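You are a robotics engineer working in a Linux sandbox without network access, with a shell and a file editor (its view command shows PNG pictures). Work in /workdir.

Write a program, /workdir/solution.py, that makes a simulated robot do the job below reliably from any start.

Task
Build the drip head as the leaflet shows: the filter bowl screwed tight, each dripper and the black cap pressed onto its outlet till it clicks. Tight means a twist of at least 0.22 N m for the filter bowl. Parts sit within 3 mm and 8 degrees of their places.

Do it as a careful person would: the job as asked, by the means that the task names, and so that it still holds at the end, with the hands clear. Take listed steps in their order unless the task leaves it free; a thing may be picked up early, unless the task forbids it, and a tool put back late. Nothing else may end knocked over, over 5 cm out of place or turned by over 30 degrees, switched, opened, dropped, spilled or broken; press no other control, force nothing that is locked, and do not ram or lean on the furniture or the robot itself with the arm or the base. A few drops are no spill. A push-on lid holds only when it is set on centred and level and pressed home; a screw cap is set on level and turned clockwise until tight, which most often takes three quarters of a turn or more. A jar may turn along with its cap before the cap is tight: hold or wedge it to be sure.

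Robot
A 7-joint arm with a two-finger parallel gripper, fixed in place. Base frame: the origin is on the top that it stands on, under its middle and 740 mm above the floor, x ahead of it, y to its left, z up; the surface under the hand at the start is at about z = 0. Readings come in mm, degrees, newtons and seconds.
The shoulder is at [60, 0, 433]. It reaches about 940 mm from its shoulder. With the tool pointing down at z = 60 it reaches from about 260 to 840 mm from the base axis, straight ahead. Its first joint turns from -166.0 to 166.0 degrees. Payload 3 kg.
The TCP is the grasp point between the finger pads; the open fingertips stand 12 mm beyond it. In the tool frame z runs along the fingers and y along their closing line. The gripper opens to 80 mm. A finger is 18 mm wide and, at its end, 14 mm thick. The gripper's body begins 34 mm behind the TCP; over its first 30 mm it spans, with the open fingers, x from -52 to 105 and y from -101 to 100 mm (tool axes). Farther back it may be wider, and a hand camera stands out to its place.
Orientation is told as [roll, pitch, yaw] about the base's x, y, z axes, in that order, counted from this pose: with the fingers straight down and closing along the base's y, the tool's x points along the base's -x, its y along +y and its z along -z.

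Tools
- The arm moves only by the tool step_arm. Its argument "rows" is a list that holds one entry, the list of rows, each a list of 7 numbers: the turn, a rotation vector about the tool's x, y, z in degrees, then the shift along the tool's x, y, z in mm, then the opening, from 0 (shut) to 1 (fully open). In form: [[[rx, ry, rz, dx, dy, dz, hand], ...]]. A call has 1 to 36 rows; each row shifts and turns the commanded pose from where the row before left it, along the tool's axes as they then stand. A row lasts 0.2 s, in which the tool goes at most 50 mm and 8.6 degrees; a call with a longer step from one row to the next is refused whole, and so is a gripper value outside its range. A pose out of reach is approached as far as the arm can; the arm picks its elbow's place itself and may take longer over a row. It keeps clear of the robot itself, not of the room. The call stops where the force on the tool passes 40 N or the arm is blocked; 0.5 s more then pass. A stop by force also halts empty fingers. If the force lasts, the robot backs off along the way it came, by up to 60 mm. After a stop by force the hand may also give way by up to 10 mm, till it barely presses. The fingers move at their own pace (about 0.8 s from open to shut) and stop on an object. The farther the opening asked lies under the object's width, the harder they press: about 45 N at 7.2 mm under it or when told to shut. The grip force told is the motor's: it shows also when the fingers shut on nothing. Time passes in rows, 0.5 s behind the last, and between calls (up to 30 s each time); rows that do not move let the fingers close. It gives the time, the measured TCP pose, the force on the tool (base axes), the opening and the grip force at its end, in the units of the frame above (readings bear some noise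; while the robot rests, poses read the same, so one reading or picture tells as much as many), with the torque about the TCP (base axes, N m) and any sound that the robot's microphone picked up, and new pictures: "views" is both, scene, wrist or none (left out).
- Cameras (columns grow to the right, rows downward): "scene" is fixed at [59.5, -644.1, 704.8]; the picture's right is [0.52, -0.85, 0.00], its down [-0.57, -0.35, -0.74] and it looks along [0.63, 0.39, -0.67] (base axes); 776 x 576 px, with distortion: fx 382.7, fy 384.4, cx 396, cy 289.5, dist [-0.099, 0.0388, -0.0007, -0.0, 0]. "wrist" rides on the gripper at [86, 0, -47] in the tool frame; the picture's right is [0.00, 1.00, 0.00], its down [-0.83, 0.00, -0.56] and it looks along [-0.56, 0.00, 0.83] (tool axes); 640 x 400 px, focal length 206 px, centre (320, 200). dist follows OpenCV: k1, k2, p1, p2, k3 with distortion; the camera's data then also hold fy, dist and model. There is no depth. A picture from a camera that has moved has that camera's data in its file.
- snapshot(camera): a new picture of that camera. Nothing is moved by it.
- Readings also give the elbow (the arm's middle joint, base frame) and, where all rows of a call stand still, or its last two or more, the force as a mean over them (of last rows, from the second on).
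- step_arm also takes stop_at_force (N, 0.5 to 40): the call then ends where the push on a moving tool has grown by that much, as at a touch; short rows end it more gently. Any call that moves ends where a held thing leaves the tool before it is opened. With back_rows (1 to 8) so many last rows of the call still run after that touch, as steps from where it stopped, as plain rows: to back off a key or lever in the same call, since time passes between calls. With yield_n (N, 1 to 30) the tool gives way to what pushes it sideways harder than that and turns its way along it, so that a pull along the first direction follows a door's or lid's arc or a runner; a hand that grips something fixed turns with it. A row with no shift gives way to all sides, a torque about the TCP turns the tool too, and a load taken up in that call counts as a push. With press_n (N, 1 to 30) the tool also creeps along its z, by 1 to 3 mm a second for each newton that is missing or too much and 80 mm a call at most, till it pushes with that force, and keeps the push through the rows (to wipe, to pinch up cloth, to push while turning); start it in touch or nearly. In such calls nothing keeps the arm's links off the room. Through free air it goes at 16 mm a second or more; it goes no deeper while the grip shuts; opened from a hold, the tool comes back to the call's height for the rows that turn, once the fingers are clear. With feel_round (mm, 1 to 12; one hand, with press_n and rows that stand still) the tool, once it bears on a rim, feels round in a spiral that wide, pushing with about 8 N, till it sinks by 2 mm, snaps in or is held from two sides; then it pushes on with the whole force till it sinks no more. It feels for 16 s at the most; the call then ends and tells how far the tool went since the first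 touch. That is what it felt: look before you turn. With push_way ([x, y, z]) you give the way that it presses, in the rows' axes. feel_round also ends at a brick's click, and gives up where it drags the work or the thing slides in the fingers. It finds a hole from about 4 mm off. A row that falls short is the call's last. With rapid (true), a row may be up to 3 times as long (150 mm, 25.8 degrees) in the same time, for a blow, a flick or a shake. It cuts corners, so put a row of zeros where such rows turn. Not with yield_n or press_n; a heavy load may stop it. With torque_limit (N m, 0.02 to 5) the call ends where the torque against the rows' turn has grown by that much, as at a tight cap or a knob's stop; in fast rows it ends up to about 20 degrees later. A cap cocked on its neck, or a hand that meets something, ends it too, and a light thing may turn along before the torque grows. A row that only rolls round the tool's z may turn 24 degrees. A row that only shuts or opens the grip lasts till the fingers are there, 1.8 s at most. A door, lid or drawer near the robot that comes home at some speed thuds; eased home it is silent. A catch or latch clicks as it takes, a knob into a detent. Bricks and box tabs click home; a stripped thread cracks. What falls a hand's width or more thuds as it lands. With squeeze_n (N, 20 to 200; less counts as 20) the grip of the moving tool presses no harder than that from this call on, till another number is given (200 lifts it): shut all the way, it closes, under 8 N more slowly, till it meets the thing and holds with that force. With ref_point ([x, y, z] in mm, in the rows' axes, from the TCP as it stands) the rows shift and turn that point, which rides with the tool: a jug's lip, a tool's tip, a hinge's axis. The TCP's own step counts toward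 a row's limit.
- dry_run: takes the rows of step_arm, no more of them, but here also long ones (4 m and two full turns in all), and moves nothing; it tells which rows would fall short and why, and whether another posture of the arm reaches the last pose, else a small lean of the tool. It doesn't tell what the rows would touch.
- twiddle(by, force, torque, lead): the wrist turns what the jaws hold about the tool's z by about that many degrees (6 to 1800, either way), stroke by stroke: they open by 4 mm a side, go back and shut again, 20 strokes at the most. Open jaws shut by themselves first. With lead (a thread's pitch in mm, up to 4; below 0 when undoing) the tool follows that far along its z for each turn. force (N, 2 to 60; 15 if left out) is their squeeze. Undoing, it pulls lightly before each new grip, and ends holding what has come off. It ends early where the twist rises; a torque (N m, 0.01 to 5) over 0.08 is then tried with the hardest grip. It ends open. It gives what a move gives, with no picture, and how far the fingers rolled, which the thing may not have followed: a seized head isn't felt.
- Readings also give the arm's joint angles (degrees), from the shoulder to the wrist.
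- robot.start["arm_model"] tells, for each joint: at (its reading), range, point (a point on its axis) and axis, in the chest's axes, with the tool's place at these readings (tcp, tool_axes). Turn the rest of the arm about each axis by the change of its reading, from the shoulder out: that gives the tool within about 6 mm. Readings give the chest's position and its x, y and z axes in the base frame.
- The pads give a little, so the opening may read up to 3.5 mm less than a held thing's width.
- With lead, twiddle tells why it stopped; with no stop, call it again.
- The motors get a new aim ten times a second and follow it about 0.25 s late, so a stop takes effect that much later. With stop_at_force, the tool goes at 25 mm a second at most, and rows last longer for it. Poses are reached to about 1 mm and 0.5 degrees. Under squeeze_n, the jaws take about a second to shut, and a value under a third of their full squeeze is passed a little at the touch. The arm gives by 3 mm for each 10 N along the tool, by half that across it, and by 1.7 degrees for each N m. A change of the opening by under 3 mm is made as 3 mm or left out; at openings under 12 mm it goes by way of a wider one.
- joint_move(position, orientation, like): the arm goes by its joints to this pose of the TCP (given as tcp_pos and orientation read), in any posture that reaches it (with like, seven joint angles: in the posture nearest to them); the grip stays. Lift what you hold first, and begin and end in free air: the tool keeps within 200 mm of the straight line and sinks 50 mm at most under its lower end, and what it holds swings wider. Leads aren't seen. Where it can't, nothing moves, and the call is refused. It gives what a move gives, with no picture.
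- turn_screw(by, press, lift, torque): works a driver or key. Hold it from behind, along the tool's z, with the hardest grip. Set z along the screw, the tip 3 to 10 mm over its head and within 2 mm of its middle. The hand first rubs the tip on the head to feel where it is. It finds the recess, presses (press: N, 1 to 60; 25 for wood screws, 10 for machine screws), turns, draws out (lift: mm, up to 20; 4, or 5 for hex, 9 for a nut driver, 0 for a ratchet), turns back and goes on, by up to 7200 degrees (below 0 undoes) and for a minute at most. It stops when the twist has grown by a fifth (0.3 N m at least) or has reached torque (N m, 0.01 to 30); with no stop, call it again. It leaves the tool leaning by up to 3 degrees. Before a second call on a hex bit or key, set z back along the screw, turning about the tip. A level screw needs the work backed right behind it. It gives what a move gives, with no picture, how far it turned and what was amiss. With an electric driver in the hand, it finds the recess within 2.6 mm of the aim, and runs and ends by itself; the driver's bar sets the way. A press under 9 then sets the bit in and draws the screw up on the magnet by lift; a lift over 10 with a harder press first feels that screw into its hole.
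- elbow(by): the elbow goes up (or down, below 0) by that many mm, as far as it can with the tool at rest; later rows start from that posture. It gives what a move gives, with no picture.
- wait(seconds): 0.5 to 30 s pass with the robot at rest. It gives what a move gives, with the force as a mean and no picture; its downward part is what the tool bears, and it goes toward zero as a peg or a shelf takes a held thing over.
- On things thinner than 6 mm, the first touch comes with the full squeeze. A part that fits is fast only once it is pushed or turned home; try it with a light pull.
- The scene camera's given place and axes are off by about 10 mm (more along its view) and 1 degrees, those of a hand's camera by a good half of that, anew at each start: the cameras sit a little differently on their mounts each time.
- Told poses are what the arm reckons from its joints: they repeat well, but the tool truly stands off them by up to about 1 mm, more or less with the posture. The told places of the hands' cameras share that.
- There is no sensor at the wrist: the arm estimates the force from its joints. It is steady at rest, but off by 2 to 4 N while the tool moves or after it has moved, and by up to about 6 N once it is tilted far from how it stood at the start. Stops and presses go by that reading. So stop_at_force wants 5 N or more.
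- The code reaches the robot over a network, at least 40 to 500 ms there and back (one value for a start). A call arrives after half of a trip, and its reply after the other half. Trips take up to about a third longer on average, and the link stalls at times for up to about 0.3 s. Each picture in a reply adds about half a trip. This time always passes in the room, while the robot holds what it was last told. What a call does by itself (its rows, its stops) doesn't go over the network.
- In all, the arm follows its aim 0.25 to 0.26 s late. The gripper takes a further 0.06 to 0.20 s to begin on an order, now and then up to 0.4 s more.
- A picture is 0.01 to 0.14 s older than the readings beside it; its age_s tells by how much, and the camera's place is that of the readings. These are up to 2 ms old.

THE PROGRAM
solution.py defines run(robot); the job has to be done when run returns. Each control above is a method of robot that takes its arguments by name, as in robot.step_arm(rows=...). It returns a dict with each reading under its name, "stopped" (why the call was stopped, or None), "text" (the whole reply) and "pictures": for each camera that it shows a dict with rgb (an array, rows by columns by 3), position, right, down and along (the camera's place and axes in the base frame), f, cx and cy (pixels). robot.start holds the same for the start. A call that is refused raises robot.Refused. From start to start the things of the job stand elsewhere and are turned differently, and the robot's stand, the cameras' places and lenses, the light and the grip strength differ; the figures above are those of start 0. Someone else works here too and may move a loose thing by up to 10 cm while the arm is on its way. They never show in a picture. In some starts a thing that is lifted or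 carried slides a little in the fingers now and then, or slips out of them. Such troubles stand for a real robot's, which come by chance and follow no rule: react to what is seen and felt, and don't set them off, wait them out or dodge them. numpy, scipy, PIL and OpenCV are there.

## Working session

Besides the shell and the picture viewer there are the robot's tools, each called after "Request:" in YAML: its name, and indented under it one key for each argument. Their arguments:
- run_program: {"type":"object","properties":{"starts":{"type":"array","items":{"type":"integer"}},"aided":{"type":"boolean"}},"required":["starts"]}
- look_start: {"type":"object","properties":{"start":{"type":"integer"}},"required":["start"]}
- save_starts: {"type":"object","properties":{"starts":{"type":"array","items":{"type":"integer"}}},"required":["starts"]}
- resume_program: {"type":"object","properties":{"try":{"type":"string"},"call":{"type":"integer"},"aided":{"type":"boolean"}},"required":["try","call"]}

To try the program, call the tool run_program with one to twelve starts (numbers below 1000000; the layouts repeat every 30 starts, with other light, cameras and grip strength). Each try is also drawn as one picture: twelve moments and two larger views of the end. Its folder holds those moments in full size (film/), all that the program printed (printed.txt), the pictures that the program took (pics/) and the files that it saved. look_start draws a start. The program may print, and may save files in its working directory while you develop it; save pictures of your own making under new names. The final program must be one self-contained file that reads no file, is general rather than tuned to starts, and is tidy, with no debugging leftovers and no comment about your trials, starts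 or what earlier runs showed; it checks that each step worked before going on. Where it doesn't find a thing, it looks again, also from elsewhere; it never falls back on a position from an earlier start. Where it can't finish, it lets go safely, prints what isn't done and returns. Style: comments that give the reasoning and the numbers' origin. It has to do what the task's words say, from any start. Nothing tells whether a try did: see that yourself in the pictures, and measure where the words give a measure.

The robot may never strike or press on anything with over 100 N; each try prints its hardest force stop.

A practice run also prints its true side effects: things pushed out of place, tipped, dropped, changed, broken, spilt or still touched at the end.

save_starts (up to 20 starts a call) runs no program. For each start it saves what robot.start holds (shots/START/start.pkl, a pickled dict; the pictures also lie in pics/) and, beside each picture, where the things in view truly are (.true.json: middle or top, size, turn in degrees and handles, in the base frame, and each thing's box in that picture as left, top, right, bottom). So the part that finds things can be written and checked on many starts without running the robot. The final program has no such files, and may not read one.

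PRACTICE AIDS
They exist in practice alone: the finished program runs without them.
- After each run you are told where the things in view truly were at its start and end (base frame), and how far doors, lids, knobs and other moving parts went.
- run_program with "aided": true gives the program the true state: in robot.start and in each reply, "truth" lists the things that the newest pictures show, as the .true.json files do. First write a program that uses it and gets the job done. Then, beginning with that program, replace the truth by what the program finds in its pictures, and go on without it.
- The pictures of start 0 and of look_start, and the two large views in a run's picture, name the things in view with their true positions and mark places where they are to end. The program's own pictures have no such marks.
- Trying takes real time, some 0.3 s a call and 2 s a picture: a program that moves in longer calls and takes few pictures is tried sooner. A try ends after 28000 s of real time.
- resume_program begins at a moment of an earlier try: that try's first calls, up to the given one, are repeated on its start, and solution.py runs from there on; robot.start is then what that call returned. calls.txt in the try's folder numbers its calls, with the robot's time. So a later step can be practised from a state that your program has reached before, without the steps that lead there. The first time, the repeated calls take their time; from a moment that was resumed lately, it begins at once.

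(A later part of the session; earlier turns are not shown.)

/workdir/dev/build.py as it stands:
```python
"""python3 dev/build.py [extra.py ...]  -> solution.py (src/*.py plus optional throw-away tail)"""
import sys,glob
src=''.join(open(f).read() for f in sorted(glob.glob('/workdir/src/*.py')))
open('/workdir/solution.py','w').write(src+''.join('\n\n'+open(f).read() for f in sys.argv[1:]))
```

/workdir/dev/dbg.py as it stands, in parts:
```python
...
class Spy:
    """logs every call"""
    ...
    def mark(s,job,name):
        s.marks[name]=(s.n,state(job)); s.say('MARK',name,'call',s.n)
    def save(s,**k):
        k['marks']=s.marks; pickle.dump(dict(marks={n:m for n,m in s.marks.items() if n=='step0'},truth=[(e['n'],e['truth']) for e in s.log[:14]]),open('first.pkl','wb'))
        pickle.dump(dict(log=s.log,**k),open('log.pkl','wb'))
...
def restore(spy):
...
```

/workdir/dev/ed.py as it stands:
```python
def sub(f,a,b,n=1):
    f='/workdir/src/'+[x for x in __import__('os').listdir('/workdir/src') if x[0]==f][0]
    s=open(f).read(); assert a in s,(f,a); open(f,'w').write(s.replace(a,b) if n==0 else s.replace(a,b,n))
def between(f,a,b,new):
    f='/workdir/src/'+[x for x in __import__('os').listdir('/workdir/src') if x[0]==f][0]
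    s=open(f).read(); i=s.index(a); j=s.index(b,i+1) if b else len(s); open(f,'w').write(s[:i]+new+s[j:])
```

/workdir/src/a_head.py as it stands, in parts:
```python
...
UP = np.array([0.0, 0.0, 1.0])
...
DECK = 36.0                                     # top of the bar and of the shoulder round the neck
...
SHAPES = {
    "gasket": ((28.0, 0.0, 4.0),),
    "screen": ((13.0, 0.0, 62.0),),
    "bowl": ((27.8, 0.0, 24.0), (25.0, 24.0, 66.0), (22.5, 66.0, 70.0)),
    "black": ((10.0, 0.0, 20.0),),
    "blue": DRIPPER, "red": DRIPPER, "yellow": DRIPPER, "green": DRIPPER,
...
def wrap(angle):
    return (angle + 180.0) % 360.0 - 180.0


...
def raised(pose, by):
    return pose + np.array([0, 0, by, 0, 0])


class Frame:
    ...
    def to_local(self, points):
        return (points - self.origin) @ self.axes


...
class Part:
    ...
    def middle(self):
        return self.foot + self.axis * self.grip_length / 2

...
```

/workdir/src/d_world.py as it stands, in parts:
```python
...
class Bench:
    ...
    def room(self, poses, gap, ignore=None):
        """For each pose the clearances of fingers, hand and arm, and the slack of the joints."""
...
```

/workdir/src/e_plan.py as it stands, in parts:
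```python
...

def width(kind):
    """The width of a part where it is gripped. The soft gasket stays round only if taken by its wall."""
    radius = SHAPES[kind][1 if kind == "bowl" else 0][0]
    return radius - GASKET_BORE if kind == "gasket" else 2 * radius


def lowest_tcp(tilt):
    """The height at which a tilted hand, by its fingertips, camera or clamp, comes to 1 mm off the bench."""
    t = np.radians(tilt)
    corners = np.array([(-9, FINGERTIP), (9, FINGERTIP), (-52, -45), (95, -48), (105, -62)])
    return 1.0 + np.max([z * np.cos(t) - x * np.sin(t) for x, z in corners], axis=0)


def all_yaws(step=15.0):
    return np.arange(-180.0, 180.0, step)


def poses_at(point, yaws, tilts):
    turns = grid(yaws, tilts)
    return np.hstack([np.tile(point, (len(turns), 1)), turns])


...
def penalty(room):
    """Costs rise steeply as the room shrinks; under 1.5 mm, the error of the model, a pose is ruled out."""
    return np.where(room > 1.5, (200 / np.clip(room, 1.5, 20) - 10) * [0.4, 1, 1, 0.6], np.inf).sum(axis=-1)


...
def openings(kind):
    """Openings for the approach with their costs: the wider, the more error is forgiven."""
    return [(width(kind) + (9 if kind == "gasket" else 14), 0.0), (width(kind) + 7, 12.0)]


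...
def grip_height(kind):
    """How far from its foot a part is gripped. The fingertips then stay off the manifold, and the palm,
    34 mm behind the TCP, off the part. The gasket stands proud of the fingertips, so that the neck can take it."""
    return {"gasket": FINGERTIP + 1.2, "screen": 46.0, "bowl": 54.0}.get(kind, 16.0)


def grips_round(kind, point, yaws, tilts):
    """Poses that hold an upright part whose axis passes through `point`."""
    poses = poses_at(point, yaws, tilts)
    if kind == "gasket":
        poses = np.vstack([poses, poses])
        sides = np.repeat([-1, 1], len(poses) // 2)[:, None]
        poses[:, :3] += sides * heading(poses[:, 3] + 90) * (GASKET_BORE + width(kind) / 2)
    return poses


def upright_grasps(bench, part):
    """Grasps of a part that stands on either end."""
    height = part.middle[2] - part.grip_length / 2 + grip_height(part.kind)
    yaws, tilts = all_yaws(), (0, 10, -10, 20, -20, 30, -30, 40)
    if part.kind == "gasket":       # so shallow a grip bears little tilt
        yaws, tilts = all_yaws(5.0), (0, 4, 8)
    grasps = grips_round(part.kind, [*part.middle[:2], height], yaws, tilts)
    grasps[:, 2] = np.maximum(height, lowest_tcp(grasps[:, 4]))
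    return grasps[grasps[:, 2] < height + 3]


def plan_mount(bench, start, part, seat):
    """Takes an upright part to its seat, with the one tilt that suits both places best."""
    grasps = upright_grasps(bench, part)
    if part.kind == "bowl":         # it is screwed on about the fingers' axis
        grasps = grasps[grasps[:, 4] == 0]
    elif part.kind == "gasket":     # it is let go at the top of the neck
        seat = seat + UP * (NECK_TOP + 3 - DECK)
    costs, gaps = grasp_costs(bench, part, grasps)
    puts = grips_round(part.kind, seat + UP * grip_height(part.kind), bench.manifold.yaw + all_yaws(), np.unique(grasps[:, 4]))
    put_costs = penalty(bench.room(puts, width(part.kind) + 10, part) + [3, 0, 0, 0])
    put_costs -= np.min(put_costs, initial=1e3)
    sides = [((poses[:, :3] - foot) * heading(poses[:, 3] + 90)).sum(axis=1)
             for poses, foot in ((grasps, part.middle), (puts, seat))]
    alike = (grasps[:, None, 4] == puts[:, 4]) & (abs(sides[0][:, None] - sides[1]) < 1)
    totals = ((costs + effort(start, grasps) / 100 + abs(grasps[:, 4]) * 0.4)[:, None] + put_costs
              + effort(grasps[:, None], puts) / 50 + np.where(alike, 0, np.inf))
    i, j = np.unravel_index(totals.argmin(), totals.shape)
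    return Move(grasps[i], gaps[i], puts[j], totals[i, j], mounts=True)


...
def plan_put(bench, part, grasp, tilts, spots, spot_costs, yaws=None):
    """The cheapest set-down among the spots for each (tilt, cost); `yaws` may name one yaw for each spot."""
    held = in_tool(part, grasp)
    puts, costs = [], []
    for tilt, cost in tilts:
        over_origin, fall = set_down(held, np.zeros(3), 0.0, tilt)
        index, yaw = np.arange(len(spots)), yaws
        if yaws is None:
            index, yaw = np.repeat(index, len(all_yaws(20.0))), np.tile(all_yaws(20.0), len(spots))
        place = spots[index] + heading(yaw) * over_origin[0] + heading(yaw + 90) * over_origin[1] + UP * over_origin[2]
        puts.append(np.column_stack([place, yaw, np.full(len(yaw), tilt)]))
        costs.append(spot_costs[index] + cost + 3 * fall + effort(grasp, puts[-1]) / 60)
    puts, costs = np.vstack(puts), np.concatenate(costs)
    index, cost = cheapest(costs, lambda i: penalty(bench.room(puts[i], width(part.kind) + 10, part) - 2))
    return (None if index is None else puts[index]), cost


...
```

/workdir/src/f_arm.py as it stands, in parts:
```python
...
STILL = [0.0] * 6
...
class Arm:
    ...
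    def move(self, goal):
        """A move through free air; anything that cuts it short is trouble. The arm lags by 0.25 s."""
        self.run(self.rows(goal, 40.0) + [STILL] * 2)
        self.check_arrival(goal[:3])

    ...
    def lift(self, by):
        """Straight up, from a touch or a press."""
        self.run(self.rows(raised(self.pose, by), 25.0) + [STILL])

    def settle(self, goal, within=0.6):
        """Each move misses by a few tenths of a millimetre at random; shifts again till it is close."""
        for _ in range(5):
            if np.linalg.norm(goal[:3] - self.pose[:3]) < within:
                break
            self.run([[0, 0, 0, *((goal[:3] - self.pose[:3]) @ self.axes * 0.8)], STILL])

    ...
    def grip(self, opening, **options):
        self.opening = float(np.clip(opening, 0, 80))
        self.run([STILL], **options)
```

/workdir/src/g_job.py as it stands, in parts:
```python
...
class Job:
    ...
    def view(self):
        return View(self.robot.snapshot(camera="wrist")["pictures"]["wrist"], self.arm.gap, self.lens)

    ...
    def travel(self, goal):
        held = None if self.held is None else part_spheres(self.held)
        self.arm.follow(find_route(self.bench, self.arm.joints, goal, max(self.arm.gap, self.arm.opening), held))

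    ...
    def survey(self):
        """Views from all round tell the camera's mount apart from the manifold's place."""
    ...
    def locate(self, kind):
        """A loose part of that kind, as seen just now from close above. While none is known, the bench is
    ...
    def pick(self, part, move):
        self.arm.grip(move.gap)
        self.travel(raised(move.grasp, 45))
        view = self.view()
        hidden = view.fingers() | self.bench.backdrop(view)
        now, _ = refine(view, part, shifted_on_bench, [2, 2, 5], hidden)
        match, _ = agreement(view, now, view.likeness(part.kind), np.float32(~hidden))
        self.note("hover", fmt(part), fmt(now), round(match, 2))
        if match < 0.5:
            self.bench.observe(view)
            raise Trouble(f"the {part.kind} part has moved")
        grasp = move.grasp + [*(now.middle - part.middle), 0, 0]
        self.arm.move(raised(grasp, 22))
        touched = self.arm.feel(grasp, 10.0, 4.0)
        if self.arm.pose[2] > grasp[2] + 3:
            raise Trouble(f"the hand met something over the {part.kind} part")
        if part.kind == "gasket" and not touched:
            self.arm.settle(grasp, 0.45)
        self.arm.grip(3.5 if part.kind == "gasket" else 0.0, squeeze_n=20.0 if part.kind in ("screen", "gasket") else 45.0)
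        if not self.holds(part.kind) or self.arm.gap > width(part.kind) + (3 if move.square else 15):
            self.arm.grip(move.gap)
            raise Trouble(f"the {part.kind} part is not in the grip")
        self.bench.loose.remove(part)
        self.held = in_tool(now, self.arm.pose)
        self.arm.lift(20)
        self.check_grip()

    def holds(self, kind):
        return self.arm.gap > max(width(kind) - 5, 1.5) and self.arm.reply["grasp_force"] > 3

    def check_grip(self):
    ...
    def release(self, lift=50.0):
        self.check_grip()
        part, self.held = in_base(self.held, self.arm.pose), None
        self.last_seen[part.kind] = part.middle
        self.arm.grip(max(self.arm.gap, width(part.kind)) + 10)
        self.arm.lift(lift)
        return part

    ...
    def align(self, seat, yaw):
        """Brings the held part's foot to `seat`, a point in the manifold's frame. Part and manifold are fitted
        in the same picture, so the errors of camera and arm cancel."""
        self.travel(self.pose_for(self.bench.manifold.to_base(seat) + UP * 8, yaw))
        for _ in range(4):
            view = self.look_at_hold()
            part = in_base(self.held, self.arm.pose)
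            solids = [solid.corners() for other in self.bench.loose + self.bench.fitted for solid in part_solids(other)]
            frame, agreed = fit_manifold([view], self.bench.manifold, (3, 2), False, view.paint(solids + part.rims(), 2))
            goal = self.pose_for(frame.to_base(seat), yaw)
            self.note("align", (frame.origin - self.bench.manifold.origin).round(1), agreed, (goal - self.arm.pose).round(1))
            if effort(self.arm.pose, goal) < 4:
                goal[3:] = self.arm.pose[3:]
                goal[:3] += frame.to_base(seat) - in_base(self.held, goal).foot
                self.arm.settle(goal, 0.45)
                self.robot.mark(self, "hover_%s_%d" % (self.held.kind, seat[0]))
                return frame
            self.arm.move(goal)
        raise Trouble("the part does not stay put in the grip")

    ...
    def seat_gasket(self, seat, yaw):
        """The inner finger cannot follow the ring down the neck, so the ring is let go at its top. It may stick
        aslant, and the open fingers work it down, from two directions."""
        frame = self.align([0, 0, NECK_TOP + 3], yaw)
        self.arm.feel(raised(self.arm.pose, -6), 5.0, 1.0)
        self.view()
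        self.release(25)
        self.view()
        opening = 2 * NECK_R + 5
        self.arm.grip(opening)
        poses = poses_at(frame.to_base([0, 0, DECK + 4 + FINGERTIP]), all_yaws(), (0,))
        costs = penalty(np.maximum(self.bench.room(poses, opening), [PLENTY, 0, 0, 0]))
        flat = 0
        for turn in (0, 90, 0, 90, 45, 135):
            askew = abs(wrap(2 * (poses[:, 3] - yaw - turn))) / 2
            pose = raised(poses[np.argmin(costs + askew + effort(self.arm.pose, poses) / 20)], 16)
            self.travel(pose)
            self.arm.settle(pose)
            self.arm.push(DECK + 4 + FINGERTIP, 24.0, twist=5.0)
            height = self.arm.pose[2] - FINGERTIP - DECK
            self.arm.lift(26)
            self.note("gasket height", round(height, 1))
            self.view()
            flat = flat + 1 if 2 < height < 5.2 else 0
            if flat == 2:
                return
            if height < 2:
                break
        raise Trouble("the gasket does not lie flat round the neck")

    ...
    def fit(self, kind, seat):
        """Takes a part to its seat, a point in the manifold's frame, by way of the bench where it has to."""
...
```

```bash
cd /workdir; cat dev/lg.py dev/dbg.py dev/tr.py dev/res.py dev/state.py; python3 dev/lg.py 035_start1 28 62
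```

```text
"""python3 dev/lg.py RUN [from [to]] [-n] : compact log; -n notes only"""
import sys,re
a=[x for x in sys.argv[1:] if x[0]!='-']; lo=int(a[1]) if len(a)>1 else 0; hi=int(a[2]) if len(a)>2 else 10**6; n=0
for l in open(f'/workdir/runs/{a[0]}/log.txt'):
    l=re.sub(r"\{'position.*?\}",'',l.rstrip()); l=re.sub(r'stops so far.*? N( \| )?','',l); m=re.match(r'#(\d+)',l)
    if m: n=int(m.group(1))
    if not lo<=n<=hi: continue
    if '-n' in sys.argv:
        if m and 'stopped' not in l and 'heard' not in l or 'as was asked' in l or l.startswith(('hold','align','MARK hover','hover')) and '-v' not in sys.argv: continue
        if not m: l=f'({n}) '+l
    l=re.sub(r'mean force: \[.*?\]( \| )?','',l); l=re.sub(r", 'push_way': \[.*?\]",'',l); l=l.replace('step_arm ','').replace(', ',' ').replace("'",'')
    l=re.sub(r'; the commanded pose.*?(\||$)',' ',l).replace('the force on the tool changed by as much as was asked','touch')
    if '-q' not in sys.argv: l=re.sub(r' q \[.*?\]','',l)
    if '-t' not in sys.argv: l=re.sub(r' T \[.*?\]','',l); l=re.sub(r' t\d+\.\d','',l)
    print(l[:420])
import pickle, time, traceback
NAMES={'filter screen':'screen','rubber gasket':'gasket','filter bowl':'bowl','blanking cap':'black','blue dripper':'blue','red dripper':'red','green dripper':'green','yellow dripper':'yellow'}
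class Spy:
    """logs every call"""
    def __init__(s, robot):
        s.r=robot; s.start=robot.start; s.Refused=robot.Refused; s.n=0; s.marks={}; s.log=[]; s.f=open('log.txt','w'); s.last=robot.start; s.t0=time.process_time()
    def say(s,*a):
        print(*a,file=s.f,flush=True)
    def __getattr__(s,name):
        def call(**kw):
            s.n+=1
            o=getattr(s.r,name)(**kw)
            if name=='snapshot':
                s.log.append(dict(n=s.n,pic=o['pictures'][kw['camera']],cam=kw['camera'],truth=o.get('truth'),gap=s.last['finger_gap'],p=np.array(s.last['tcp_pos']),q=s.last['joint angles']))
                s.say(f'#{s.n} snap {len(s.log)-1}')
            elif name!='dry_run':
                s.last=o; k={a:b for a,b in kw.items() if a not in('rows','position','orientation','like')}
                extra=[l for l in o['text'].split('\n') if not l.startswith(('clock','tcp_pos','orientation','ft_','finger_gap','grasp_f','joint','elbow','chest','truth'))]
                s.say(f'#{s.n} {name}',len(kw['rows'][0]) if 'rows' in kw else '',k or '',f"t{o['clock']}",o['tcp_pos'],o['orientation'],'F',o['ft_force'],'T',o['ft_torque'],'gap',o['finger_gap'],o['grasp_force'],'q',[round(x) for x in o['joint angles']],' | '.join(extra)[:400])
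            return o
        return call
    def mark(s,job,name):
        s.marks[name]=(s.n,state(job)); s.say('MARK',name,'call',s.n)
    def save(s,**k):
        k['marks']=s.marks; pickle.dump(dict(marks={n:m for n,m in s.marks.items() if n=='step0'},truth=[(e['n'],e['truth']) for e in s.log[:14]]),open('first.pkl','wb'))
        pickle.dump(dict(log=s.log,**k),open('log.pkl','wb'))
def fmt(p):
    return f"{p.kind}({p.middle[0]:.1f},{p.middle[1]:.1f},{p.middle[2]:.1f}|{'up' if p.upright else 'down' if p.axis[2]<-.5 else round(bearing(p.axis))} m{p.match:.2f} c{p.clarity:.2f})"
def state(job):
    b=job.bench; fr=lambda f:(*f.origin[:2],f.yaw,f.origin[2]); pt=lambda p:(p.kind,p.foot,p.axis,p.match,p.clarity)
    return dict(mount=job.lens.mount,gains=job.lens.gains,manifold=fr(b.manifold),leaflets=[fr(l) for l in b.leaflets],loose=[pt(p) for p in b.loose],fitted=[pt(p) for p in b.fitted],outline=b.outline,cells=b.cells.astype('f4'),tally=np.int8(b.tally),order=job.order,pose=job.arm.pose,
        held=None if job.held is None else pt(job.held),rails=[(r.middle,r.axes,r.half) for r in b.rails],opening=job.arm.opening,reply={k:v for k,v in job.arm.reply.items() if k not in('pictures','truth','arm_model')})
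def restore(spy):
    import base64,zlib
    n,st=pickle.loads(zlib.decompress(base64.b64decode(STATE))); spy.n=n
    if 'tcp_pos' not in spy.start: spy.start=spy.last=st['reply']
    job=Job(spy)
    job.lens.mount=st['mount']; job.lens.gains=st['gains']
    b=job.bench=Bench(Frame(*st['manifold']),[Frame(*l) for l in st['leaflets']]); b.loose=[Part(*p) for p in st['loose']]; b.fitted=[Part(*p) for p in st['fitted']]
    b.outline=st['outline']; b.tally=np.int16(st.get('tally',np.zeros((2,len(b.LEVELS),*b.cells.shape[:2])))); b.cells=st['cells'].astype(float) if 'tally' in st else b.cells; b.carve([]); b.rails=[Solid(*r) for r in st['rails']]
    job.order=st['order']; job.held=st['held'] and Part(*st['held']); job.arm.opening=st['opening']
    return job
def ps(p): return '['+' '.join(f'{x:.1f}' for x in p)+']'

def bring(job,spy,kind,seat):
    shifts=0
    for i in range(5):
        part=job.locate(kind); mv=plan_move(job.bench,job.arm.pose,part,seat,shifts)
        spy.say('PLAN',fmt(part),ps(mv.grasp),mv.gap,ps(mv.put),round(mv.cost),mv.mounts)
        job.pick(part,mv)
        if mv.mounts: return mv
        shifts+=mv.put[4]==mv.grasp[4]
        job.put(mv.put)
def tell(job,spy,word):
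    o=spy.snapshot(camera='wrist'); print([(t['centre'],t['tilt'],t['yaw']) for t in o['truth'] if word in t['name']],ps(job.arm.pose),job.arm.force,job.arm.reply['ft_torque'])
"""python3 dev/tr.py RUN word : changes of the truth of things with that word"""
import sys,pickle
D=pickle.load(open(f'/workdir/runs/{sys.argv[1]}/log.pkl','rb')); seen=set(); lo=int(sys.argv[3]) if len(sys.argv)>3 else 0; hi=int(sys.argv[4]) if len(sys.argv)>4 else 1e9
for i,e in enumerate(D['log']):
    for t in e['truth'] or []:
        k=(t['name'],*t['centre'],t.get('tilt'),t['yaw'])
        if sys.argv[2] in t['name'] and k not in seen and lo<=e['n']<=hi: seen.add(k); print(f"#{e['n']} pic{i}",t['name'][:6],[round(x) for x in t['centre']],'tilt',t.get('tilt'),'yaw',t['yaw'])
def run(robot):
    spy=Spy(robot); job=restore(spy)
    try:
        steps = [("gasket", (0, 0, DECK)), ("screen", (0, 0, DECK)), ("bowl", (0, 0, DECK + 4))]+[(kind, (x, 0, DECK)) for kind, x in zip(job.order, OUTLETS)]
        for kind, seat in steps[len(job.bench.fitted):][:NSTEPS]:
            spy.mark(job, "step%d" % len(job.bench.fitted)); job.fit(kind, np.array(seat, float))
        print('DONE')
    except Trouble as t: print('FAIL',t)
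    except Exception: print(traceback.format_exc()[-500:])
    print('calls',spy.n,'clock',spy.last['clock'],'cpu',round(time.process_time()-spy.t0))
    spy.save()
"""python3 dev/state.py RUN MARK -> dev/st.py (embedded state for resume)"""
import sys,pickle,base64,zlib
D=pickle.load(open(f'/workdir/runs/{sys.argv[1]}/log.pkl','rb'))
m=D['marks'][sys.argv[2]]
open('/workdir/dev/st.py','w').write('STATE=%r\n'%base64.b64encode(zlib.compress(pickle.dumps(m))))
print('call',m[0])
#28 joint_move   [777.4 -79.1 104.3] [-0.2 14.9 -60.2] F [0.1 -0.9 1.2] gap 79.9 0.0
#29 snap 11
PLAN gasket(731.8,-1.8,12.0|up m0.84 c1.00) [729.6 23.6 23.7 5.0 0.0] 14.0 [532.5 150.2 66.1 -9.6 0.0] 20 True
#30 1  [777.1 -79.1 104.3] [-0.2 15.0 -60.2] F [0.7 0.4 1.0] gap 14.0 0.0 
#31 joint_move   [729.5 24.0 68.6] [-0.1 0.1 5.1] F [1.2 0.3 1.6] gap 14.0 0.1
#32 snap 12
hover gasket(731.8,-1.8,12.0|up m0.84 c1.00) gasket(731.7,-1.6,12.0|up m1.00 c0.00) 0.76
#33 3  [729.7 23.0 45.7] [-0.1 0.1 5.1] F [0.7 1.4 -1.4] gap 14.0 0.1 
#34 6 {stop_at_force: 10.0} [729.8 23.7 24.1] [0.1 -0.2 4.7] F [1.0 0.4 0.2] gap 14.0 0.0
#35 2  [729.9 23.8 23.1] [0.1 -0.2 4.7] F [1.0 0.5 0.0] gap 14.0 0.1
#36 2  [728.6 24.0 23.9] [0.1 -0.2 4.7] F [1.2 1.1 -0.4] gap 14.0 0.1
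#37 2  [730.0 23.8 24.0] [0.2 -0.2 4.7] F [0.6 0.8 -1.1] gap 14.0 0.1
#38 2  [730.0 23.8 24.0] [0.1 -0.2 4.7] F [0.5 0.8 -1.1] gap 14.0 0.1
#39 2  [729.8 23.8 23.0] [0.1 -0.2 4.7] F [0.7 1.4 -0.2] gap 14.0 0.1
#40 1 {squeeze_n: 20.0} [728.8 23.5 22.8] [0.1 -0.2 4.7] F [1.0 1.7 -0.9] gap 6.1 26.1 
#41 2  [729.1 23.5 42.9] [0.1 -0.2 4.7] F [0.8 0.9 -1.0] gap 6.1 25.4
#42 joint_move   [679.4 54.5 55.3] [-0.4 0.6 0.5] F [0.8 1.0 -1.2] gap 6.1 25.7
#43 joint_move   [629.8 86.0 67.7] [-0.6 1.0 -3.2] F [-0.1 1.0 0.1] gap 6.1 25.8
#44 joint_move   [580.8 117.7 81.0] [-0.6 0.5 -6.7] F [0.2 -1.6 1.4] gap 6.1 25.7
#45 joint_move   [531.7 150.8 93.6] [0.1 -0.1 -9.6] F [0.5 1.4 -0.4] gap 6.1 25.5
#46 joint_move   [532.0 150.0 73.2] [0.1 0.0 -9.6] F [0.6 0.9 1.8] gap 6.1 24.9
#47 snap 13
hold [ -0.8 -25.3  12.8] [-0.003  0.    -1.   ] -> [ -1.6 -25.2  13.8] [-0.009  0.002 -1.   ] 0.62
align [ 1.1 -0.1 -0.1] 54 [-0.2  0.1 -7.1  0.  -0.5]
#48 3  [531.0 149.4 66.1] [0.0 -0.6 -9.6] F [-1.1 1.4 1.9] gap 6.1 25.7 
#49 snap 14
hold [ -1.6 -25.2  13.8] [-0.009  0.002 -1.   ] -> [ -1.7 -25.1  13.8] [-0.01   0.011 -1.   ] 0.64
align [ 1.   0.3 -0. ] 51 [0.6 1.  0.  0.  0. ]
#50 2  [531.9 149.9 65.9] [0.0 -0.6 -9.6] F [-1.4 0.2 1.2] gap 6.1 25.9
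#51 2  [532.2 151.1 66.2] [0.0 -0.6 -9.6] F [-1.8 -0.9 1.5] gap 6.1 24.9
#52 2  [531.0 150.5 65.9] [0.1 -0.6 -9.6] F [0.0 -0.4 0.6] gap 6.1 25.3
#53 2  [531.0 150.5 65.9] [0.0 -0.5 -9.6] F [-0.3 -0.5 0.2] gap 6.1 25.2
#54 2  [531.9 150.1 66.9] [0.0 -0.6 -9.6] F [-0.1 0.7 0.8] gap 6.1 25.6
MARK hover_gasket_0 call 54
#55 7 {stop_at_force: 5.0} [531.9 150.1 62.2] [0.0 -0.5 -9.6] F [-0.1 1.7 0.0] gap 6.1 25.8 stopped in row 7: touch 
#56 snap 15
#57 1  [531.9 150.5 62.7] [0.1 -0.6 -9.6] F [1.3 2.0 0.5] gap 15.8 0.1 
#58 3  [531.9 150.0 87.3] [0.0 -0.6 -9.6] F [-1.1 -1.6 -2.2] gap 16.0 0.2
#59 snap 16
#60 1  [531.9 150.1 87.2] [0.0 -0.6 -9.6] F [-1.0 -1.6 -2.3] gap 49.1 0.1 
#61 joint_move   [529.5 125.3 68.2] [0.0 0.0 -15.1] F [0.4 1.7 -0.2] gap 49.1 0.0
#62 31 {stop_at_force: 24.0} [529.9 125.4 48.4] [0.0 0.0 -11.6] F [-0.3 3.3 7.9] gap 49.1 0.0 
```

```bash
cd /workdir; cat dev/pics.py dev/crop.py; python3 dev/tr.py 035_start1 gasket 28 75; python3 dev/tr.py 035_start18 gasket 28 75; python3 dev/pics.py 035_start1 14 17
```

```text
"""python3 dev/pics.py RUN i j k ... [z] : montage of logged pictures"""
import sys,pickle,cv2,numpy as np
D=pickle.load(open(f'/workdir/runs/{sys.argv[1]}/log.pkl','rb')); a=sys.argv[2:]; z='z' in a
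ims=[]
for i in [int(x) for x in a if x!='z']:
    im=np.ascontiguousarray(D['log'][i]['pic']['rgb'][...,::-1])
    if z: im=cv2.resize(im[165:355,190:450],(520,380),interpolation=cv2.INTER_CUBIC)
    cv2.putText(im,str(i),(5,20),0,.7,(255,0,255),2); ims.append(im)
c=min(len(ims),4 if z and len(ims)>6 else 3 if z else 2)
while len(ims)%c: ims.append(0*ims[0])
cv2.imwrite('/workdir/dev/a.png',np.vstack([np.hstack(ims[i:i+c]) for i in range(0,len(ims),c)]))
"""python3 dev/crop.py RUN word i j k : zoomed crops round the true thing"""
exec(open('/workdir/dev/load.py').read())
D,st,b,lens=load(sys.argv[1]); ims=[]
for i in map(int,sys.argv[3:]):
    e=D['log'][i]; v=View(e['pic'],e['gap'],lens)
    for t in [t for t in e['truth'] if sys.argv[2] in t['name']][:2]:
        c=np.array(t['centre']); p=v.project(c); r=int(max(t['size'])*0.95*pixels_per_mm(v,c))
        im=cv2.resize(patch(np.ascontiguousarray(v.raw[...,::-1]),np.int32(p)-r,(2*r,2*r)),(250,250),interpolation=cv2.INTER_CUBIC)
        cv2.putText(im,f'{i} {2*r}px',(5,20),0,.6,(255,0,255),2); ims.append(im)
sheet(ims,min(len(ims),5))
#29 pic11 rubber [731, -1, 12] tilt 0 yaw 95.0
#47 pic13 rubber [528, 126, 62] tilt 0 yaw 81.0
#49 pic14 rubber [527, 125, 55] tilt 0 yaw 81.0
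#56 pic15 rubber [528, 126, 52] tilt 0 yaw 81.0
#59 pic16 rubber [527, 122, 75] tilt 2 yaw 80.0
#64 pic17 rubber [525, 93, 57] tilt 73 yaw 107.0
#68 pic18 rubber [602, 101, 156] tilt 87 yaw 135.0
#70 pic19 rubber [719, 232, 156] tilt 87 yaw 135.0
#72 pic20 rubber [789, 5, 154] tilt 88 yaw 150.0
#75 pic21 rubber [663, 394, 154] tilt 85 yaw 83.0
#29 pic11 rubber [735, -72, 12] tilt 0 yaw 89.0
#48 pic13 rubber [541, 72, 63] tilt 1 yaw 91.0
#50 pic14 rubber [538, 73, 55] tilt 1 yaw 92.0
#57 pic15 rubber [540, 73, 52] tilt 1 yaw 92.0
#60 pic16 rubber [540, 78, 75] tilt 3 yaw 91.0
#66 pic17 rubber [540, 115, 46] tilt 16 yaw 91.0
```

```bash
cd /workdir; python3 dev/pics.py 035_start1 15 16 17 18
```

```text
(no output)
```

View /workdir/dev/a.png

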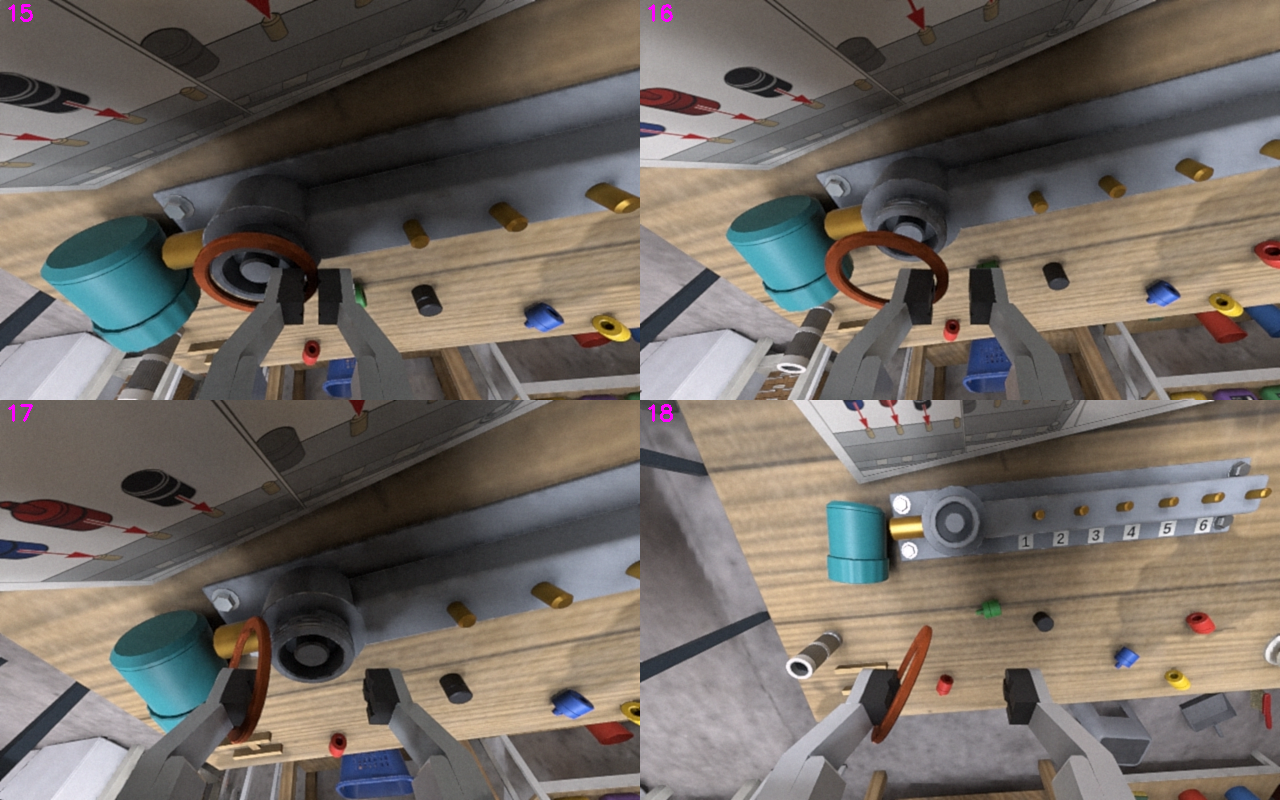

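```bash
cd /workdir; cat > dev/e9.py <<'E'
def run(robot):
    spy=Spy(robot); job=restore(spy); arm=job.arm; m=job.bench.manifold
    def truth():
        o=spy.snapshot(camera='wrist'); return [t for t in o['truth'] if 'gasket' in t['name']][0]
    try:
        part=job.locate('gasket'); yaw=wrap(m.yaw)
        g=np.array([*part.middle[:2],12.5+7,yaw,0]); arm.grip(66.); job.travel(raised(g,30)); home=g.copy()
        for w in (55.,54.,52.,49.,55.5,54.5,-15.,-17.):
            t=truth(); g[:2]=t['centre'][:2]; free=66. if w>0 else 6.; g[2]=12.5+(7 if w>0 else 10.5); g[3]=yaw+(90 if w<0 else 0)
            arm.grip(free); job.travel(raised(g,20)); arm.move(g); arm.grip(abs(w)); a=(arm.gap,arm.reply['grasp_force']); arm.lift(12); t1=truth(); arm.run([[0,0,0,10,0,0],[0,0,0,-10,0,0],STILL,STILL]); t2=truth()
            print(len(spy.log)-1,w,a,t1['centre'][2],t1['tilt'],t2['centre'][2],t2['tilt'],t2['size'])
            if t2['centre'][2]>20: arm.move(np.array([*home[:2],g[2]+1,*g[3:]]))
            arm.grip(free); arm.lift(20)
    except Exception: print(traceback.format_exc()[-500:])
    spy.save()
E
python3 dev/build.py dev/dbg.py dev/st.py dev/e9.py
```

```text
(no output)
```

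Request:
resume_program:
  try: "035_start13"
  call: 31
  aided: true

```text
start 13: the program ran to its end; ended at 145 s after 96 calls; force stops 0; side effects: none; picture: runs/037_start13/film.png
truly, at the start (base frame, mm): filter screen middle [597.0, 418.0, 31.0], turned -85.0 degrees; rubber gasket middle [592.0, 514.0, 12.0], turned 137.0 degrees; filter bowl middle [508.0, 447.0, 27.0], turned 42.0 degrees; blue dripper middle [396.0, 585.0, 10.0], turned -76.0 degrees; red dripper middle [436.0, 673.0, 10.0], turned -117.0 degrees; blanking cap middle [170.0, 562.0, 10.0], turned 79.0 degrees; yellow dripper middle [322.0, 634.0, 10.0], turned 56.0 degrees; red dripper middle [282.0, 780.0, 10.0], turned -176.0 degrees; green dripper middle [553.0, 593.0, 10.0], turned 120.0 degrees
truly, at the end (base frame, mm): filter screen middle [597.0, 418.0, 31.0], turned -85.0 degrees; rubber gasket middle [592.0, 510.0, 12.0], turned 130.0 degrees; filter bowl middle [508.0, 447.0, 27.0], turned 42.0 degrees; blue dripper middle [396.0, 585.0, 10.0], turned -76.0 degrees; red dripper middle [436.0, 673.0, 10.0], turned -117.0 degrees; blanking cap middle [170.0, 562.0, 10.0], turned 79.0 degrees; yellow dripper middle [322.0, 634.0, 10.0], turned 56.0 degrees; red dripper middle [282.0, 780.0, 10.0], turned -176.0 degrees; green dripper middle [553.0, 593.0, 10.0], turned 120.0 degrees
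3 55.0 (55.2, 0.6) 23.0 0 18.0 0 [56.0, 56.0, 4.0]
6 54.0 (54.3, 1.8) 12.0 0 12.0 0 [56.0, 56.0, 4.0]
9 52.0 (52.1, 1.1) 13.0 3 12.0 0 [56.0, 56.0, 4.0]
12 49.0 (49.0, 0.1) 12.0 0 12.0 0 [56.0, 56.0, 4.0]
15 55.5 (56.0, 0.1) 24.0 0 24.0 0 [56.0, 56.0, 4.0]
18 54.5 (54.3, 1.0) 20.0 0 12.0 0 [56.0, 56.0, 4.0]
21 -15.0 (12.9, 0.0) 24.0 0 24.0 0 [56.0, 56.0, 4.0]
24 -17.0 (13.7, 0.1) 24.0 0 24.0 0 [56.0, 56.0, 4.0]
```

```bash
cd /workdir; cat dev/ed.py dev/full.py; cat > /tmp/p.py <<'E'
exec(open('/workdir/dev/ed.py').read())
between('e','def width(kind):','def lowest_tcp','''def width(kind):
    """The opening at which the jaws hold a part. The soft gasket is held from inside, on the backs of the
    fingers: that keeps it round and centres it on the tool."""
    return 13.0 if kind == "gasket" else 2 * SHAPES[kind][1 if kind == "bowl" else 0][0]


def loose_opening(kind, margin=10.0):
    return max(width(kind) - margin, 0.0) if kind == "gasket" else width(kind) + margin


''')
sub('e','return [(width(kind) + (9 if kind == "gasket" else 14), 0.0), (width(kind) + 7, 12.0)]','return [(loose_opening(kind, 14), 0.0), (loose_opening(kind, 7), 12.0)]')
between('e','def grips_round','def upright_grasps','')
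sub('e','''    yaws, tilts = all_yaws(), (0, 10, -10, 20, -20, 30, -30, 40)
    if part.kind == "gasket":       # so shallow a grip bears little tilt
        yaws, tilts = all_yaws(5.0), (0, 4, 8)
    grasps = grips_round(part.kind, [*part.middle[:2], height], yaws, tilts)
''','''    tilts = (0,) if part.kind == "gasket" else (0, 10, -10, 20, -20, 30, -30, 40)
    grasps = poses_at([*part.middle[:2], height], all_yaws(), tilts)
''')
between('e','    puts = grips_round(','    totals = ((costs','''    puts = poses_at(seat + UP * grip_height(part.kind), bench.manifold.yaw + all_yaws(), np.unique(grasps[:, 4]))
    put_costs = penalty(bench.room(puts, loose_opening(part.kind), part) + [3, 0, 0, 0])
    put_costs -= np.min(put_costs, initial=1e3)
    alike = grasps[:, None, 4] == puts[:, 4]
''')
sub('e','bench.room(puts[i], width(part.kind) + 10, part)','bench.room(puts[i], loose_opening(part.kind), part)')
sub('g','''            self.arm.settle(grasp, 0.45)
        self.arm.grip(3.5 if part.kind == "gasket" else 0.0, squeeze_n=20.0 if part.kind in ("screen", "gasket") else 45.0)
''','''            self.arm.settle(grasp, 0.8)
        self.arm.grip(width("gasket") + 4 if part.kind == "gasket" else 0.0, squeeze_n=20.0 if part.kind == "screen" else 45.0)
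''')
sub('g','''        return self.arm.gap > max(width(kind) - 5, 1.5) and self.arm.reply["grasp_force"] > 3
''','''        if kind == "gasket":
            return self.arm.gap < self.arm.opening - 1.5
        return self.arm.gap > width(kind) - 5 and self.arm.reply["grasp_force"] > 3
''')
sub('g','self.arm.grip(max(self.arm.gap, width(part.kind)) + 10)','self.arm.grip(loose_opening(part.kind) + max(self.arm.gap - width(part.kind), 0))')
sub('g','''        self.release(25)
        self.view()
''','''        self.release(25)
        self.view()
        return
''')
sub('g','self.arm.settle(goal, 0.45)','self.arm.settle(goal)')
E
python3 /tmp/p.py; cat > dev/e10.py <<'E'
def run(robot):
    spy=Spy(robot); job=Job(spy)
    try:
        job.survey(); spy.mark(job,'step0'); job.fit('gasket',np.array([0,0,DECK]))
        for e in spy.log[-4:]:
            print([(job.bench.manifold.to_local(np.array(t['centre'])).round(0).tolist(),t['tilt']) for t in e['truth'] if 'gasket' in t['name']],e['p'][2],e['gap'],end=' ')
    except Exception: print(traceback.format_exc()[-500:])
    spy.save()
E
python3 dev/build.py dev/dbg.py dev/e10.py
```

```text
def sub(f,a,b,n=1):
    f='/workdir/src/'+[x for x in __import__('os').listdir('/workdir/src') if x[0]==f][0]
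    s=open(f).read(); assert a in s,(f,a); open(f,'w').write(s.replace(a,b) if n==0 else s.replace(a,b,n))
def between(f,a,b,new):
    f='/workdir/src/'+[x for x in __import__('os').listdir('/workdir/src') if x[0]==f][0]
    s=open(f).read(); i=s.index(a); j=s.index(b,i+1) if b else len(s); open(f,'w').write(s[:i]+new+s[j:])
def run(robot):
    spy=Spy(robot); job=Job(spy)
    try:
        job.build(); print('DONE')
    except Trouble as t: print('FAIL',t)
    except Exception: print(traceback.format_exc()[-500:])
    print('calls',spy.n,'clock',spy.last['clock'],'cpu',round(time.process_time()-spy.t0))
    spy.save()
```

Request:
run_program:
  starts: [1,11,13,18,14,15]
  aided: true

```text
start 1: the program ran to its end; ended at 72 s after 51 calls; force stops 0; side effects: none; picture: runs/038_start1/film.png
truly, at the start (base frame, mm): filter screen middle [671.0, -36.0, 31.0], turned -95.0 degrees; rubber gasket middle [731.0, -1.0, 12.0], turned 95.0 degrees; filter bowl middle [548.0, 29.0, 27.0], turned 175.0 degrees; blue dripper middle [696.0, 348.0, 10.0], turned 151.0 degrees; red dripper middle [742.0, 108.0, 10.0], turned 160.0 degrees; blanking cap middle [641.0, 233.0, 10.0], turned -173.0 degrees; yellow dripper middle [732.0, 434.0, 10.0], turned -132.0 degrees; red dripper middle [646.0, 432.0, 10.0], turned -134.0 degrees; green dripper middle [626.0, 164.0, 10.0], turned 106.0 degrees; leaflet middle [354.0, 214.0, 133.0], turned 102.0 degrees; leaflet middle [265.0, 738.0, 133.0], turned 95.0 degrees
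truly, at the end (base frame, mm): filter screen middle [671.0, -36.0, 31.0], turned -95.0 degrees; rubber gasket middle [529.0, 126.0, 50.0], turned 86.0 degrees; filter bowl middle [548.0, 29.0, 27.0], turned 175.0 degrees; blue dripper middle [696.0, 348.0, 10.0], turned 151.0 degrees; red dripper middle [742.0, 108.0, 10.0], turned 160.0 degrees; blanking cap middle [641.0, 233.0, 10.0], turned -173.0 degrees; yellow dripper middle [732.0, 434.0, 10.0], turned -132.0 degrees; red dripper middle [646.0, 432.0, 10.0], turned -134.0 degrees; green dripper middle [626.0, 164.0, 10.0], turned 106.0 degrees; leaflet middle [354.0, 214.0, 133.0], turned 102.0 degrees; long axle sleeve middle [608.0, 550.0, 19.0], turned 95.0 degrees
[([0.0, 0.0, 62.0], 0)] 75.0 13.5 [([1.0, 0.0, 55.0], 1)] 67.3 13.5 [([1.0, 0.0, 50.0], 1)] 62.6 13.5 [([1.0, -1.0, 50.0], 1)] 88.0 3.1

start 11: the program ran to its end; ended at 94 s after 62 calls; force stops 0; side effects: none; picture: runs/038_start11/film.png
truly, at the start (base frame, mm): filter screen middle [536.0, 386.0, 31.0], turned -178.0 degrees; rubber gasket middle [646.0, 444.0, 12.0], turned 133.0 degrees; filter bowl middle [443.0, 557.0, 27.0], turned 84.0 degrees; blue dripper middle [263.0, 683.0, 10.0], turned 4.0 degrees; red dripper middle [245.0, 741.0, 10.0], turned 83.0 degrees; blanking cap middle [312.0, 744.0, 10.0], turned 162.0 degrees; yellow dripper middle [385.0, 687.0, 10.0], turned -55.0 degrees; red dripper middle [365.0, 624.0, 10.0], turned 37.0 degrees; green dripper middle [461.0, 434.0, 10.0], turned 3.0 degrees; leaflet middle [200.0, 356.0, 133.0], turned 130.0 degrees
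truly, at the end (base frame, mm): filter screen middle [536.0, 386.0, 31.0], turned -178.0 degrees; rubber gasket middle [408.0, 418.0, 51.0], turned 132.0 degrees; filter bowl middle [443.0, 557.0, 27.0], turned 84.0 degrees; blue dripper middle [263.0, 683.0, 10.0], turned 4.0 degrees; red dripper middle [245.0, 741.0, 10.0], turned 83.0 degrees; blanking cap middle [312.0, 744.0, 10.0], turned 162.0 degrees; yellow dripper middle [385.0, 687.0, 10.0], turned -55.0 degrees; red dripper middle [365.0, 624.0, 10.0], turned 37.0 degrees; green dripper middle [461.0, 434.0, 10.0], turned 3.0 degrees; leaflet middle [200.0, 356.0, 133.0], turned 130.0 degrees; long axle sleeve middle [211.0, 803.0, 19.0], turned 133.0 degrees
[([0.0, -0.0, 63.0], 0)] 74.2 13.9 [([-0.0, 0.0, 54.0], 1)] 65.9 13.9 [([-0.0, 0.0, 51.0], 1)] 62.4 13.9 [([-0.0, 0.0, 51.0], 1)] 87.1 3.7

start 13: the program ran to its end; ended at 84 s after 57 calls; force stops 0; side effects: none; picture: runs/038_start13/film.png
truly, at the start (base frame, mm): filter screen middle [597.0, 418.0, 31.0], turned -85.0 degrees; rubber gasket middle [592.0, 514.0, 12.0], turned 137.0 degrees; filter bowl middle [508.0, 447.0, 27.0], turned 42.0 degrees; blue dripper middle [396.0, 585.0, 10.0], turned -76.0 degrees; red dripper middle [436.0, 673.0, 10.0], turned -117.0 degrees; blanking cap middle [170.0, 562.0, 10.0], turned 79.0 degrees; yellow dripper middle [322.0, 634.0, 10.0], turned 56.0 degrees; red dripper middle [282.0, 780.0, 10.0], turned -176.0 degrees; green dripper middle [553.0, 593.0, 10.0], turned 120.0 degrees
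truly, at the end (base frame, mm): filter screen middle [597.0, 418.0, 31.0], turned -85.0 degrees; rubber gasket middle [357.0, 474.0, 50.0], turned 144.0 degrees; filter bowl middle [508.0, 447.0, 27.0], turned 42.0 degrees; blue dripper middle [396.0, 585.0, 10.0], turned -76.0 degrees; red dripper middle [436.0, 673.0, 10.0], turned -117.0 degrees; blanking cap middle [170.0, 562.0, 10.0], turned 79.0 degrees; yellow dripper middle [322.0, 634.0, 10.0], turned 56.0 degrees; red dripper middle [282.0, 780.0, 10.0], turned -176.0 degrees; green dripper middle [553.0, 593.0, 10.0], turned 120.0 degrees; leaflet middle [129.0, 384.0, 133.0], turned 128.0 degrees; long axle sleeve middle [136.0, 847.0, 19.0], turned 137.0 degrees
[([-1.0, -0.0, 62.0], 0)] 73.3 14.0 [([1.0, 1.0, 54.0], 1)] 65.7 14.0 [([1.0, 1.0, 51.0], 1)] 62.4 14.3 [([-1.0, -0.0, 50.0], 3)] 87.3 4.2

start 18: the program ran to its end; ended at 66 s after 50 calls; force stops 0; side effects: none; picture: runs/038_start18/film.png
truly, at the start (base frame, mm): filter screen middle [541.0, -75.0, 31.0], turned -130.0 degrees; rubber gasket middle [735.0, -72.0, 12.0], turned 89.0 degrees; filter bowl middle [681.0, 38.0, 27.0], turned -52.0 degrees; blue dripper middle [676.0, 168.0, 10.0], turned 70.0 degrees; red dripper middle [657.0, -100.0, 10.0], turned -56.0 degrees; blanking cap middle [694.0, 360.0, 10.0], turned 59.0 degrees; yellow dripper middle [586.0, 356.0, 10.0], turned 30.0 degrees; red dripper middle [754.0, 252.0, 10.0], turned -112.0 degrees; green dripper middle [751.0, 369.0, 10.0], turned -113.0 degrees; leaflet middle [340.0, 256.0, 133.0], turned 84.0 degrees
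truly, at the end (base frame, mm): filter screen middle [541.0, -75.0, 31.0], turned -130.0 degrees; rubber gasket middle [540.0, 74.0, 51.0], turned 91.0 degrees; filter bowl middle [681.0, 38.0, 27.0], turned -52.0 degrees; blue dripper middle [676.0, 168.0, 10.0], turned 70.0 degrees; red dripper middle [657.0, -100.0, 10.0], turned -56.0 degrees; blanking cap middle [694.0, 360.0, 10.0], turned 59.0 degrees; yellow dripper middle [586.0, 356.0, 10.0], turned 30.0 degrees; red dripper middle [754.0, 252.0, 10.0], turned -112.0 degrees; green dripper middle [751.0, 369.0, 10.0], turned -113.0 degrees; leaflet middle [340.0, 256.0, 133.0], turned 84.0 degrees; long axle sleeve middle [649.0, 491.0, 19.0], turned 92.0 degrees
[([1.0, 1.0, 62.0], 0)] 74.2 13.5 [([1.0, -0.0, 55.0], 1)] 66.2 13.5 [([1.0, -0.0, 51.0], 1)] 62.3 13.5 [([1.0, -0.0, 51.0], 1)] 87.7 3.1

start 14: the program ran to its end; ended at 90 s after 63 calls; force stops 0; side effects: none; picture: runs/038_start14/film.png
truly, at the start (base frame, mm): filter screen middle [719.0, -21.0, 31.0], turned -67.0 degrees; rubber gasket middle [777.0, -93.0, 12.0], turned 91.0 degrees; filter bowl middle [652.0, 273.0, 27.0], turned -124.0 degrees; blue dripper middle [575.0, 419.0, 10.0], turned -133.0 degrees; red dripper middle [827.0, 18.0, 10.0], turned 150.0 degrees; blanking cap middle [633.0, 177.0, 10.0], turned 1.0 degrees; yellow dripper middle [640.0, 58.0, 10.0], turned 63.0 degrees; red dripper middle [660.0, 108.0, 10.0], turned 129.0 degrees; green dripper middle [678.0, -161.0, 10.0], turned 61.0 degrees
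truly, at the end (base frame, mm): filter screen middle [719.0, -21.0, 31.0], turned -67.0 degrees; rubber gasket middle [583.0, 45.0, 50.0], turned 91.0 degrees; filter bowl middle [652.0, 273.0, 27.0], turned -124.0 degrees; blue dripper middle [575.0, 419.0, 10.0], turned -133.0 degrees; red dripper middle [827.0, 18.0, 10.0], turned 150.0 degrees; blanking cap middle [633.0, 177.0, 10.0], turned 1.0 degrees; yellow dripper middle [640.0, 58.0, 10.0], turned 63.0 degrees; red dripper middle [660.0, 108.0, 10.0], turned 129.0 degrees; leaflet middle [366.0, 116.0, 133.0], turned 80.0 degrees; ignition lead boot middle [169.0, 125.0, 7.0], turned 91.0 degrees; long axle sleeve middle [694.0, 462.0, 19.0], turned 91.0 degrees; ignition lead boot middle [167.0, 185.0, 7.0], turned 91.0 degrees
[([-1.0, 1.0, 62.0], 0)] 73.7 13.7 [([0.0, 1.0, 55.0], 1)] 66.1 13.7 [([0.0, 1.0, 52.0], 1)] 62.9 13.7 [([0.0, 1.0, 50.0], 1)] 87.8 3.4

start 15: the program ran to its end; ended at 81 s after 50 calls; force stops 0; side effects: none; picture: runs/038_start15/film.png
truly, at the start (base frame, mm): filter screen middle [718.0, 295.0, 31.0], turned 79.0 degrees; rubber gasket middle [735.0, 10.0, 12.0], turned 93.0 degrees; filter bowl middle [639.0, -32.0, 27.0], turned -179.0 degrees; blue dripper middle [732.0, 425.0, 10.0], turned 10.0 degrees; red dripper middle [683.0, 389.0, 10.0], turned 14.0 degrees; blanking cap middle [759.0, 221.0, 10.0], turned 153.0 degrees; yellow dripper middle [674.0, 257.0, 10.0], turned -98.0 degrees; red dripper middle [617.0, 227.0, 10.0], turned 7.0 degrees; green dripper middle [599.0, 463.0, 10.0], turned 34.0 degrees; leaflet middle [395.0, 169.0, 133.0], turned 93.0 degrees
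truly, at the end (base frame, mm): filter screen middle [718.0, 295.0, 31.0], turned 79.0 degrees; rubber gasket middle [536.0, 144.0, 50.0], turned 92.0 degrees; filter bowl middle [639.0, -32.0, 27.0], turned -179.0 degrees; blue dripper middle [732.0, 425.0, 10.0], turned 10.0 degrees; red dripper middle [683.0, 389.0, 10.0], turned 14.0 degrees; blanking cap middle [759.0, 221.0, 10.0], turned 153.0 degrees; yellow dripper middle [674.0, 257.0, 10.0], turned -98.0 degrees; red dripper middle [617.0, 227.0, 10.0], turned 7.0 degrees; green dripper middle [599.0, 463.0, 10.0], turned 34.0 degrees; leaflet middle [395.0, 169.0, 133.0], turned 93.0 degrees; ignition lead boot middle [119.0, 211.0, 7.0], turned 93.0 degrees; long axle sleeve middle [633.0, 565.0, 19.0], turned 93.0 degrees; ignition lead boot middle [116.0, 271.0, 7.0], turned 93.0 degrees
[([0.0, -1.0, 63.0], 0)] 73.8 13.8 [([1.0, 1.0, 55.0], 1)] 66.3 13.8 [([-0.0, 1.0, 51.0], 1)] 61.7 13.8 [([-0.0, 1.0, 51.0], 1)] 86.5 3.5
```

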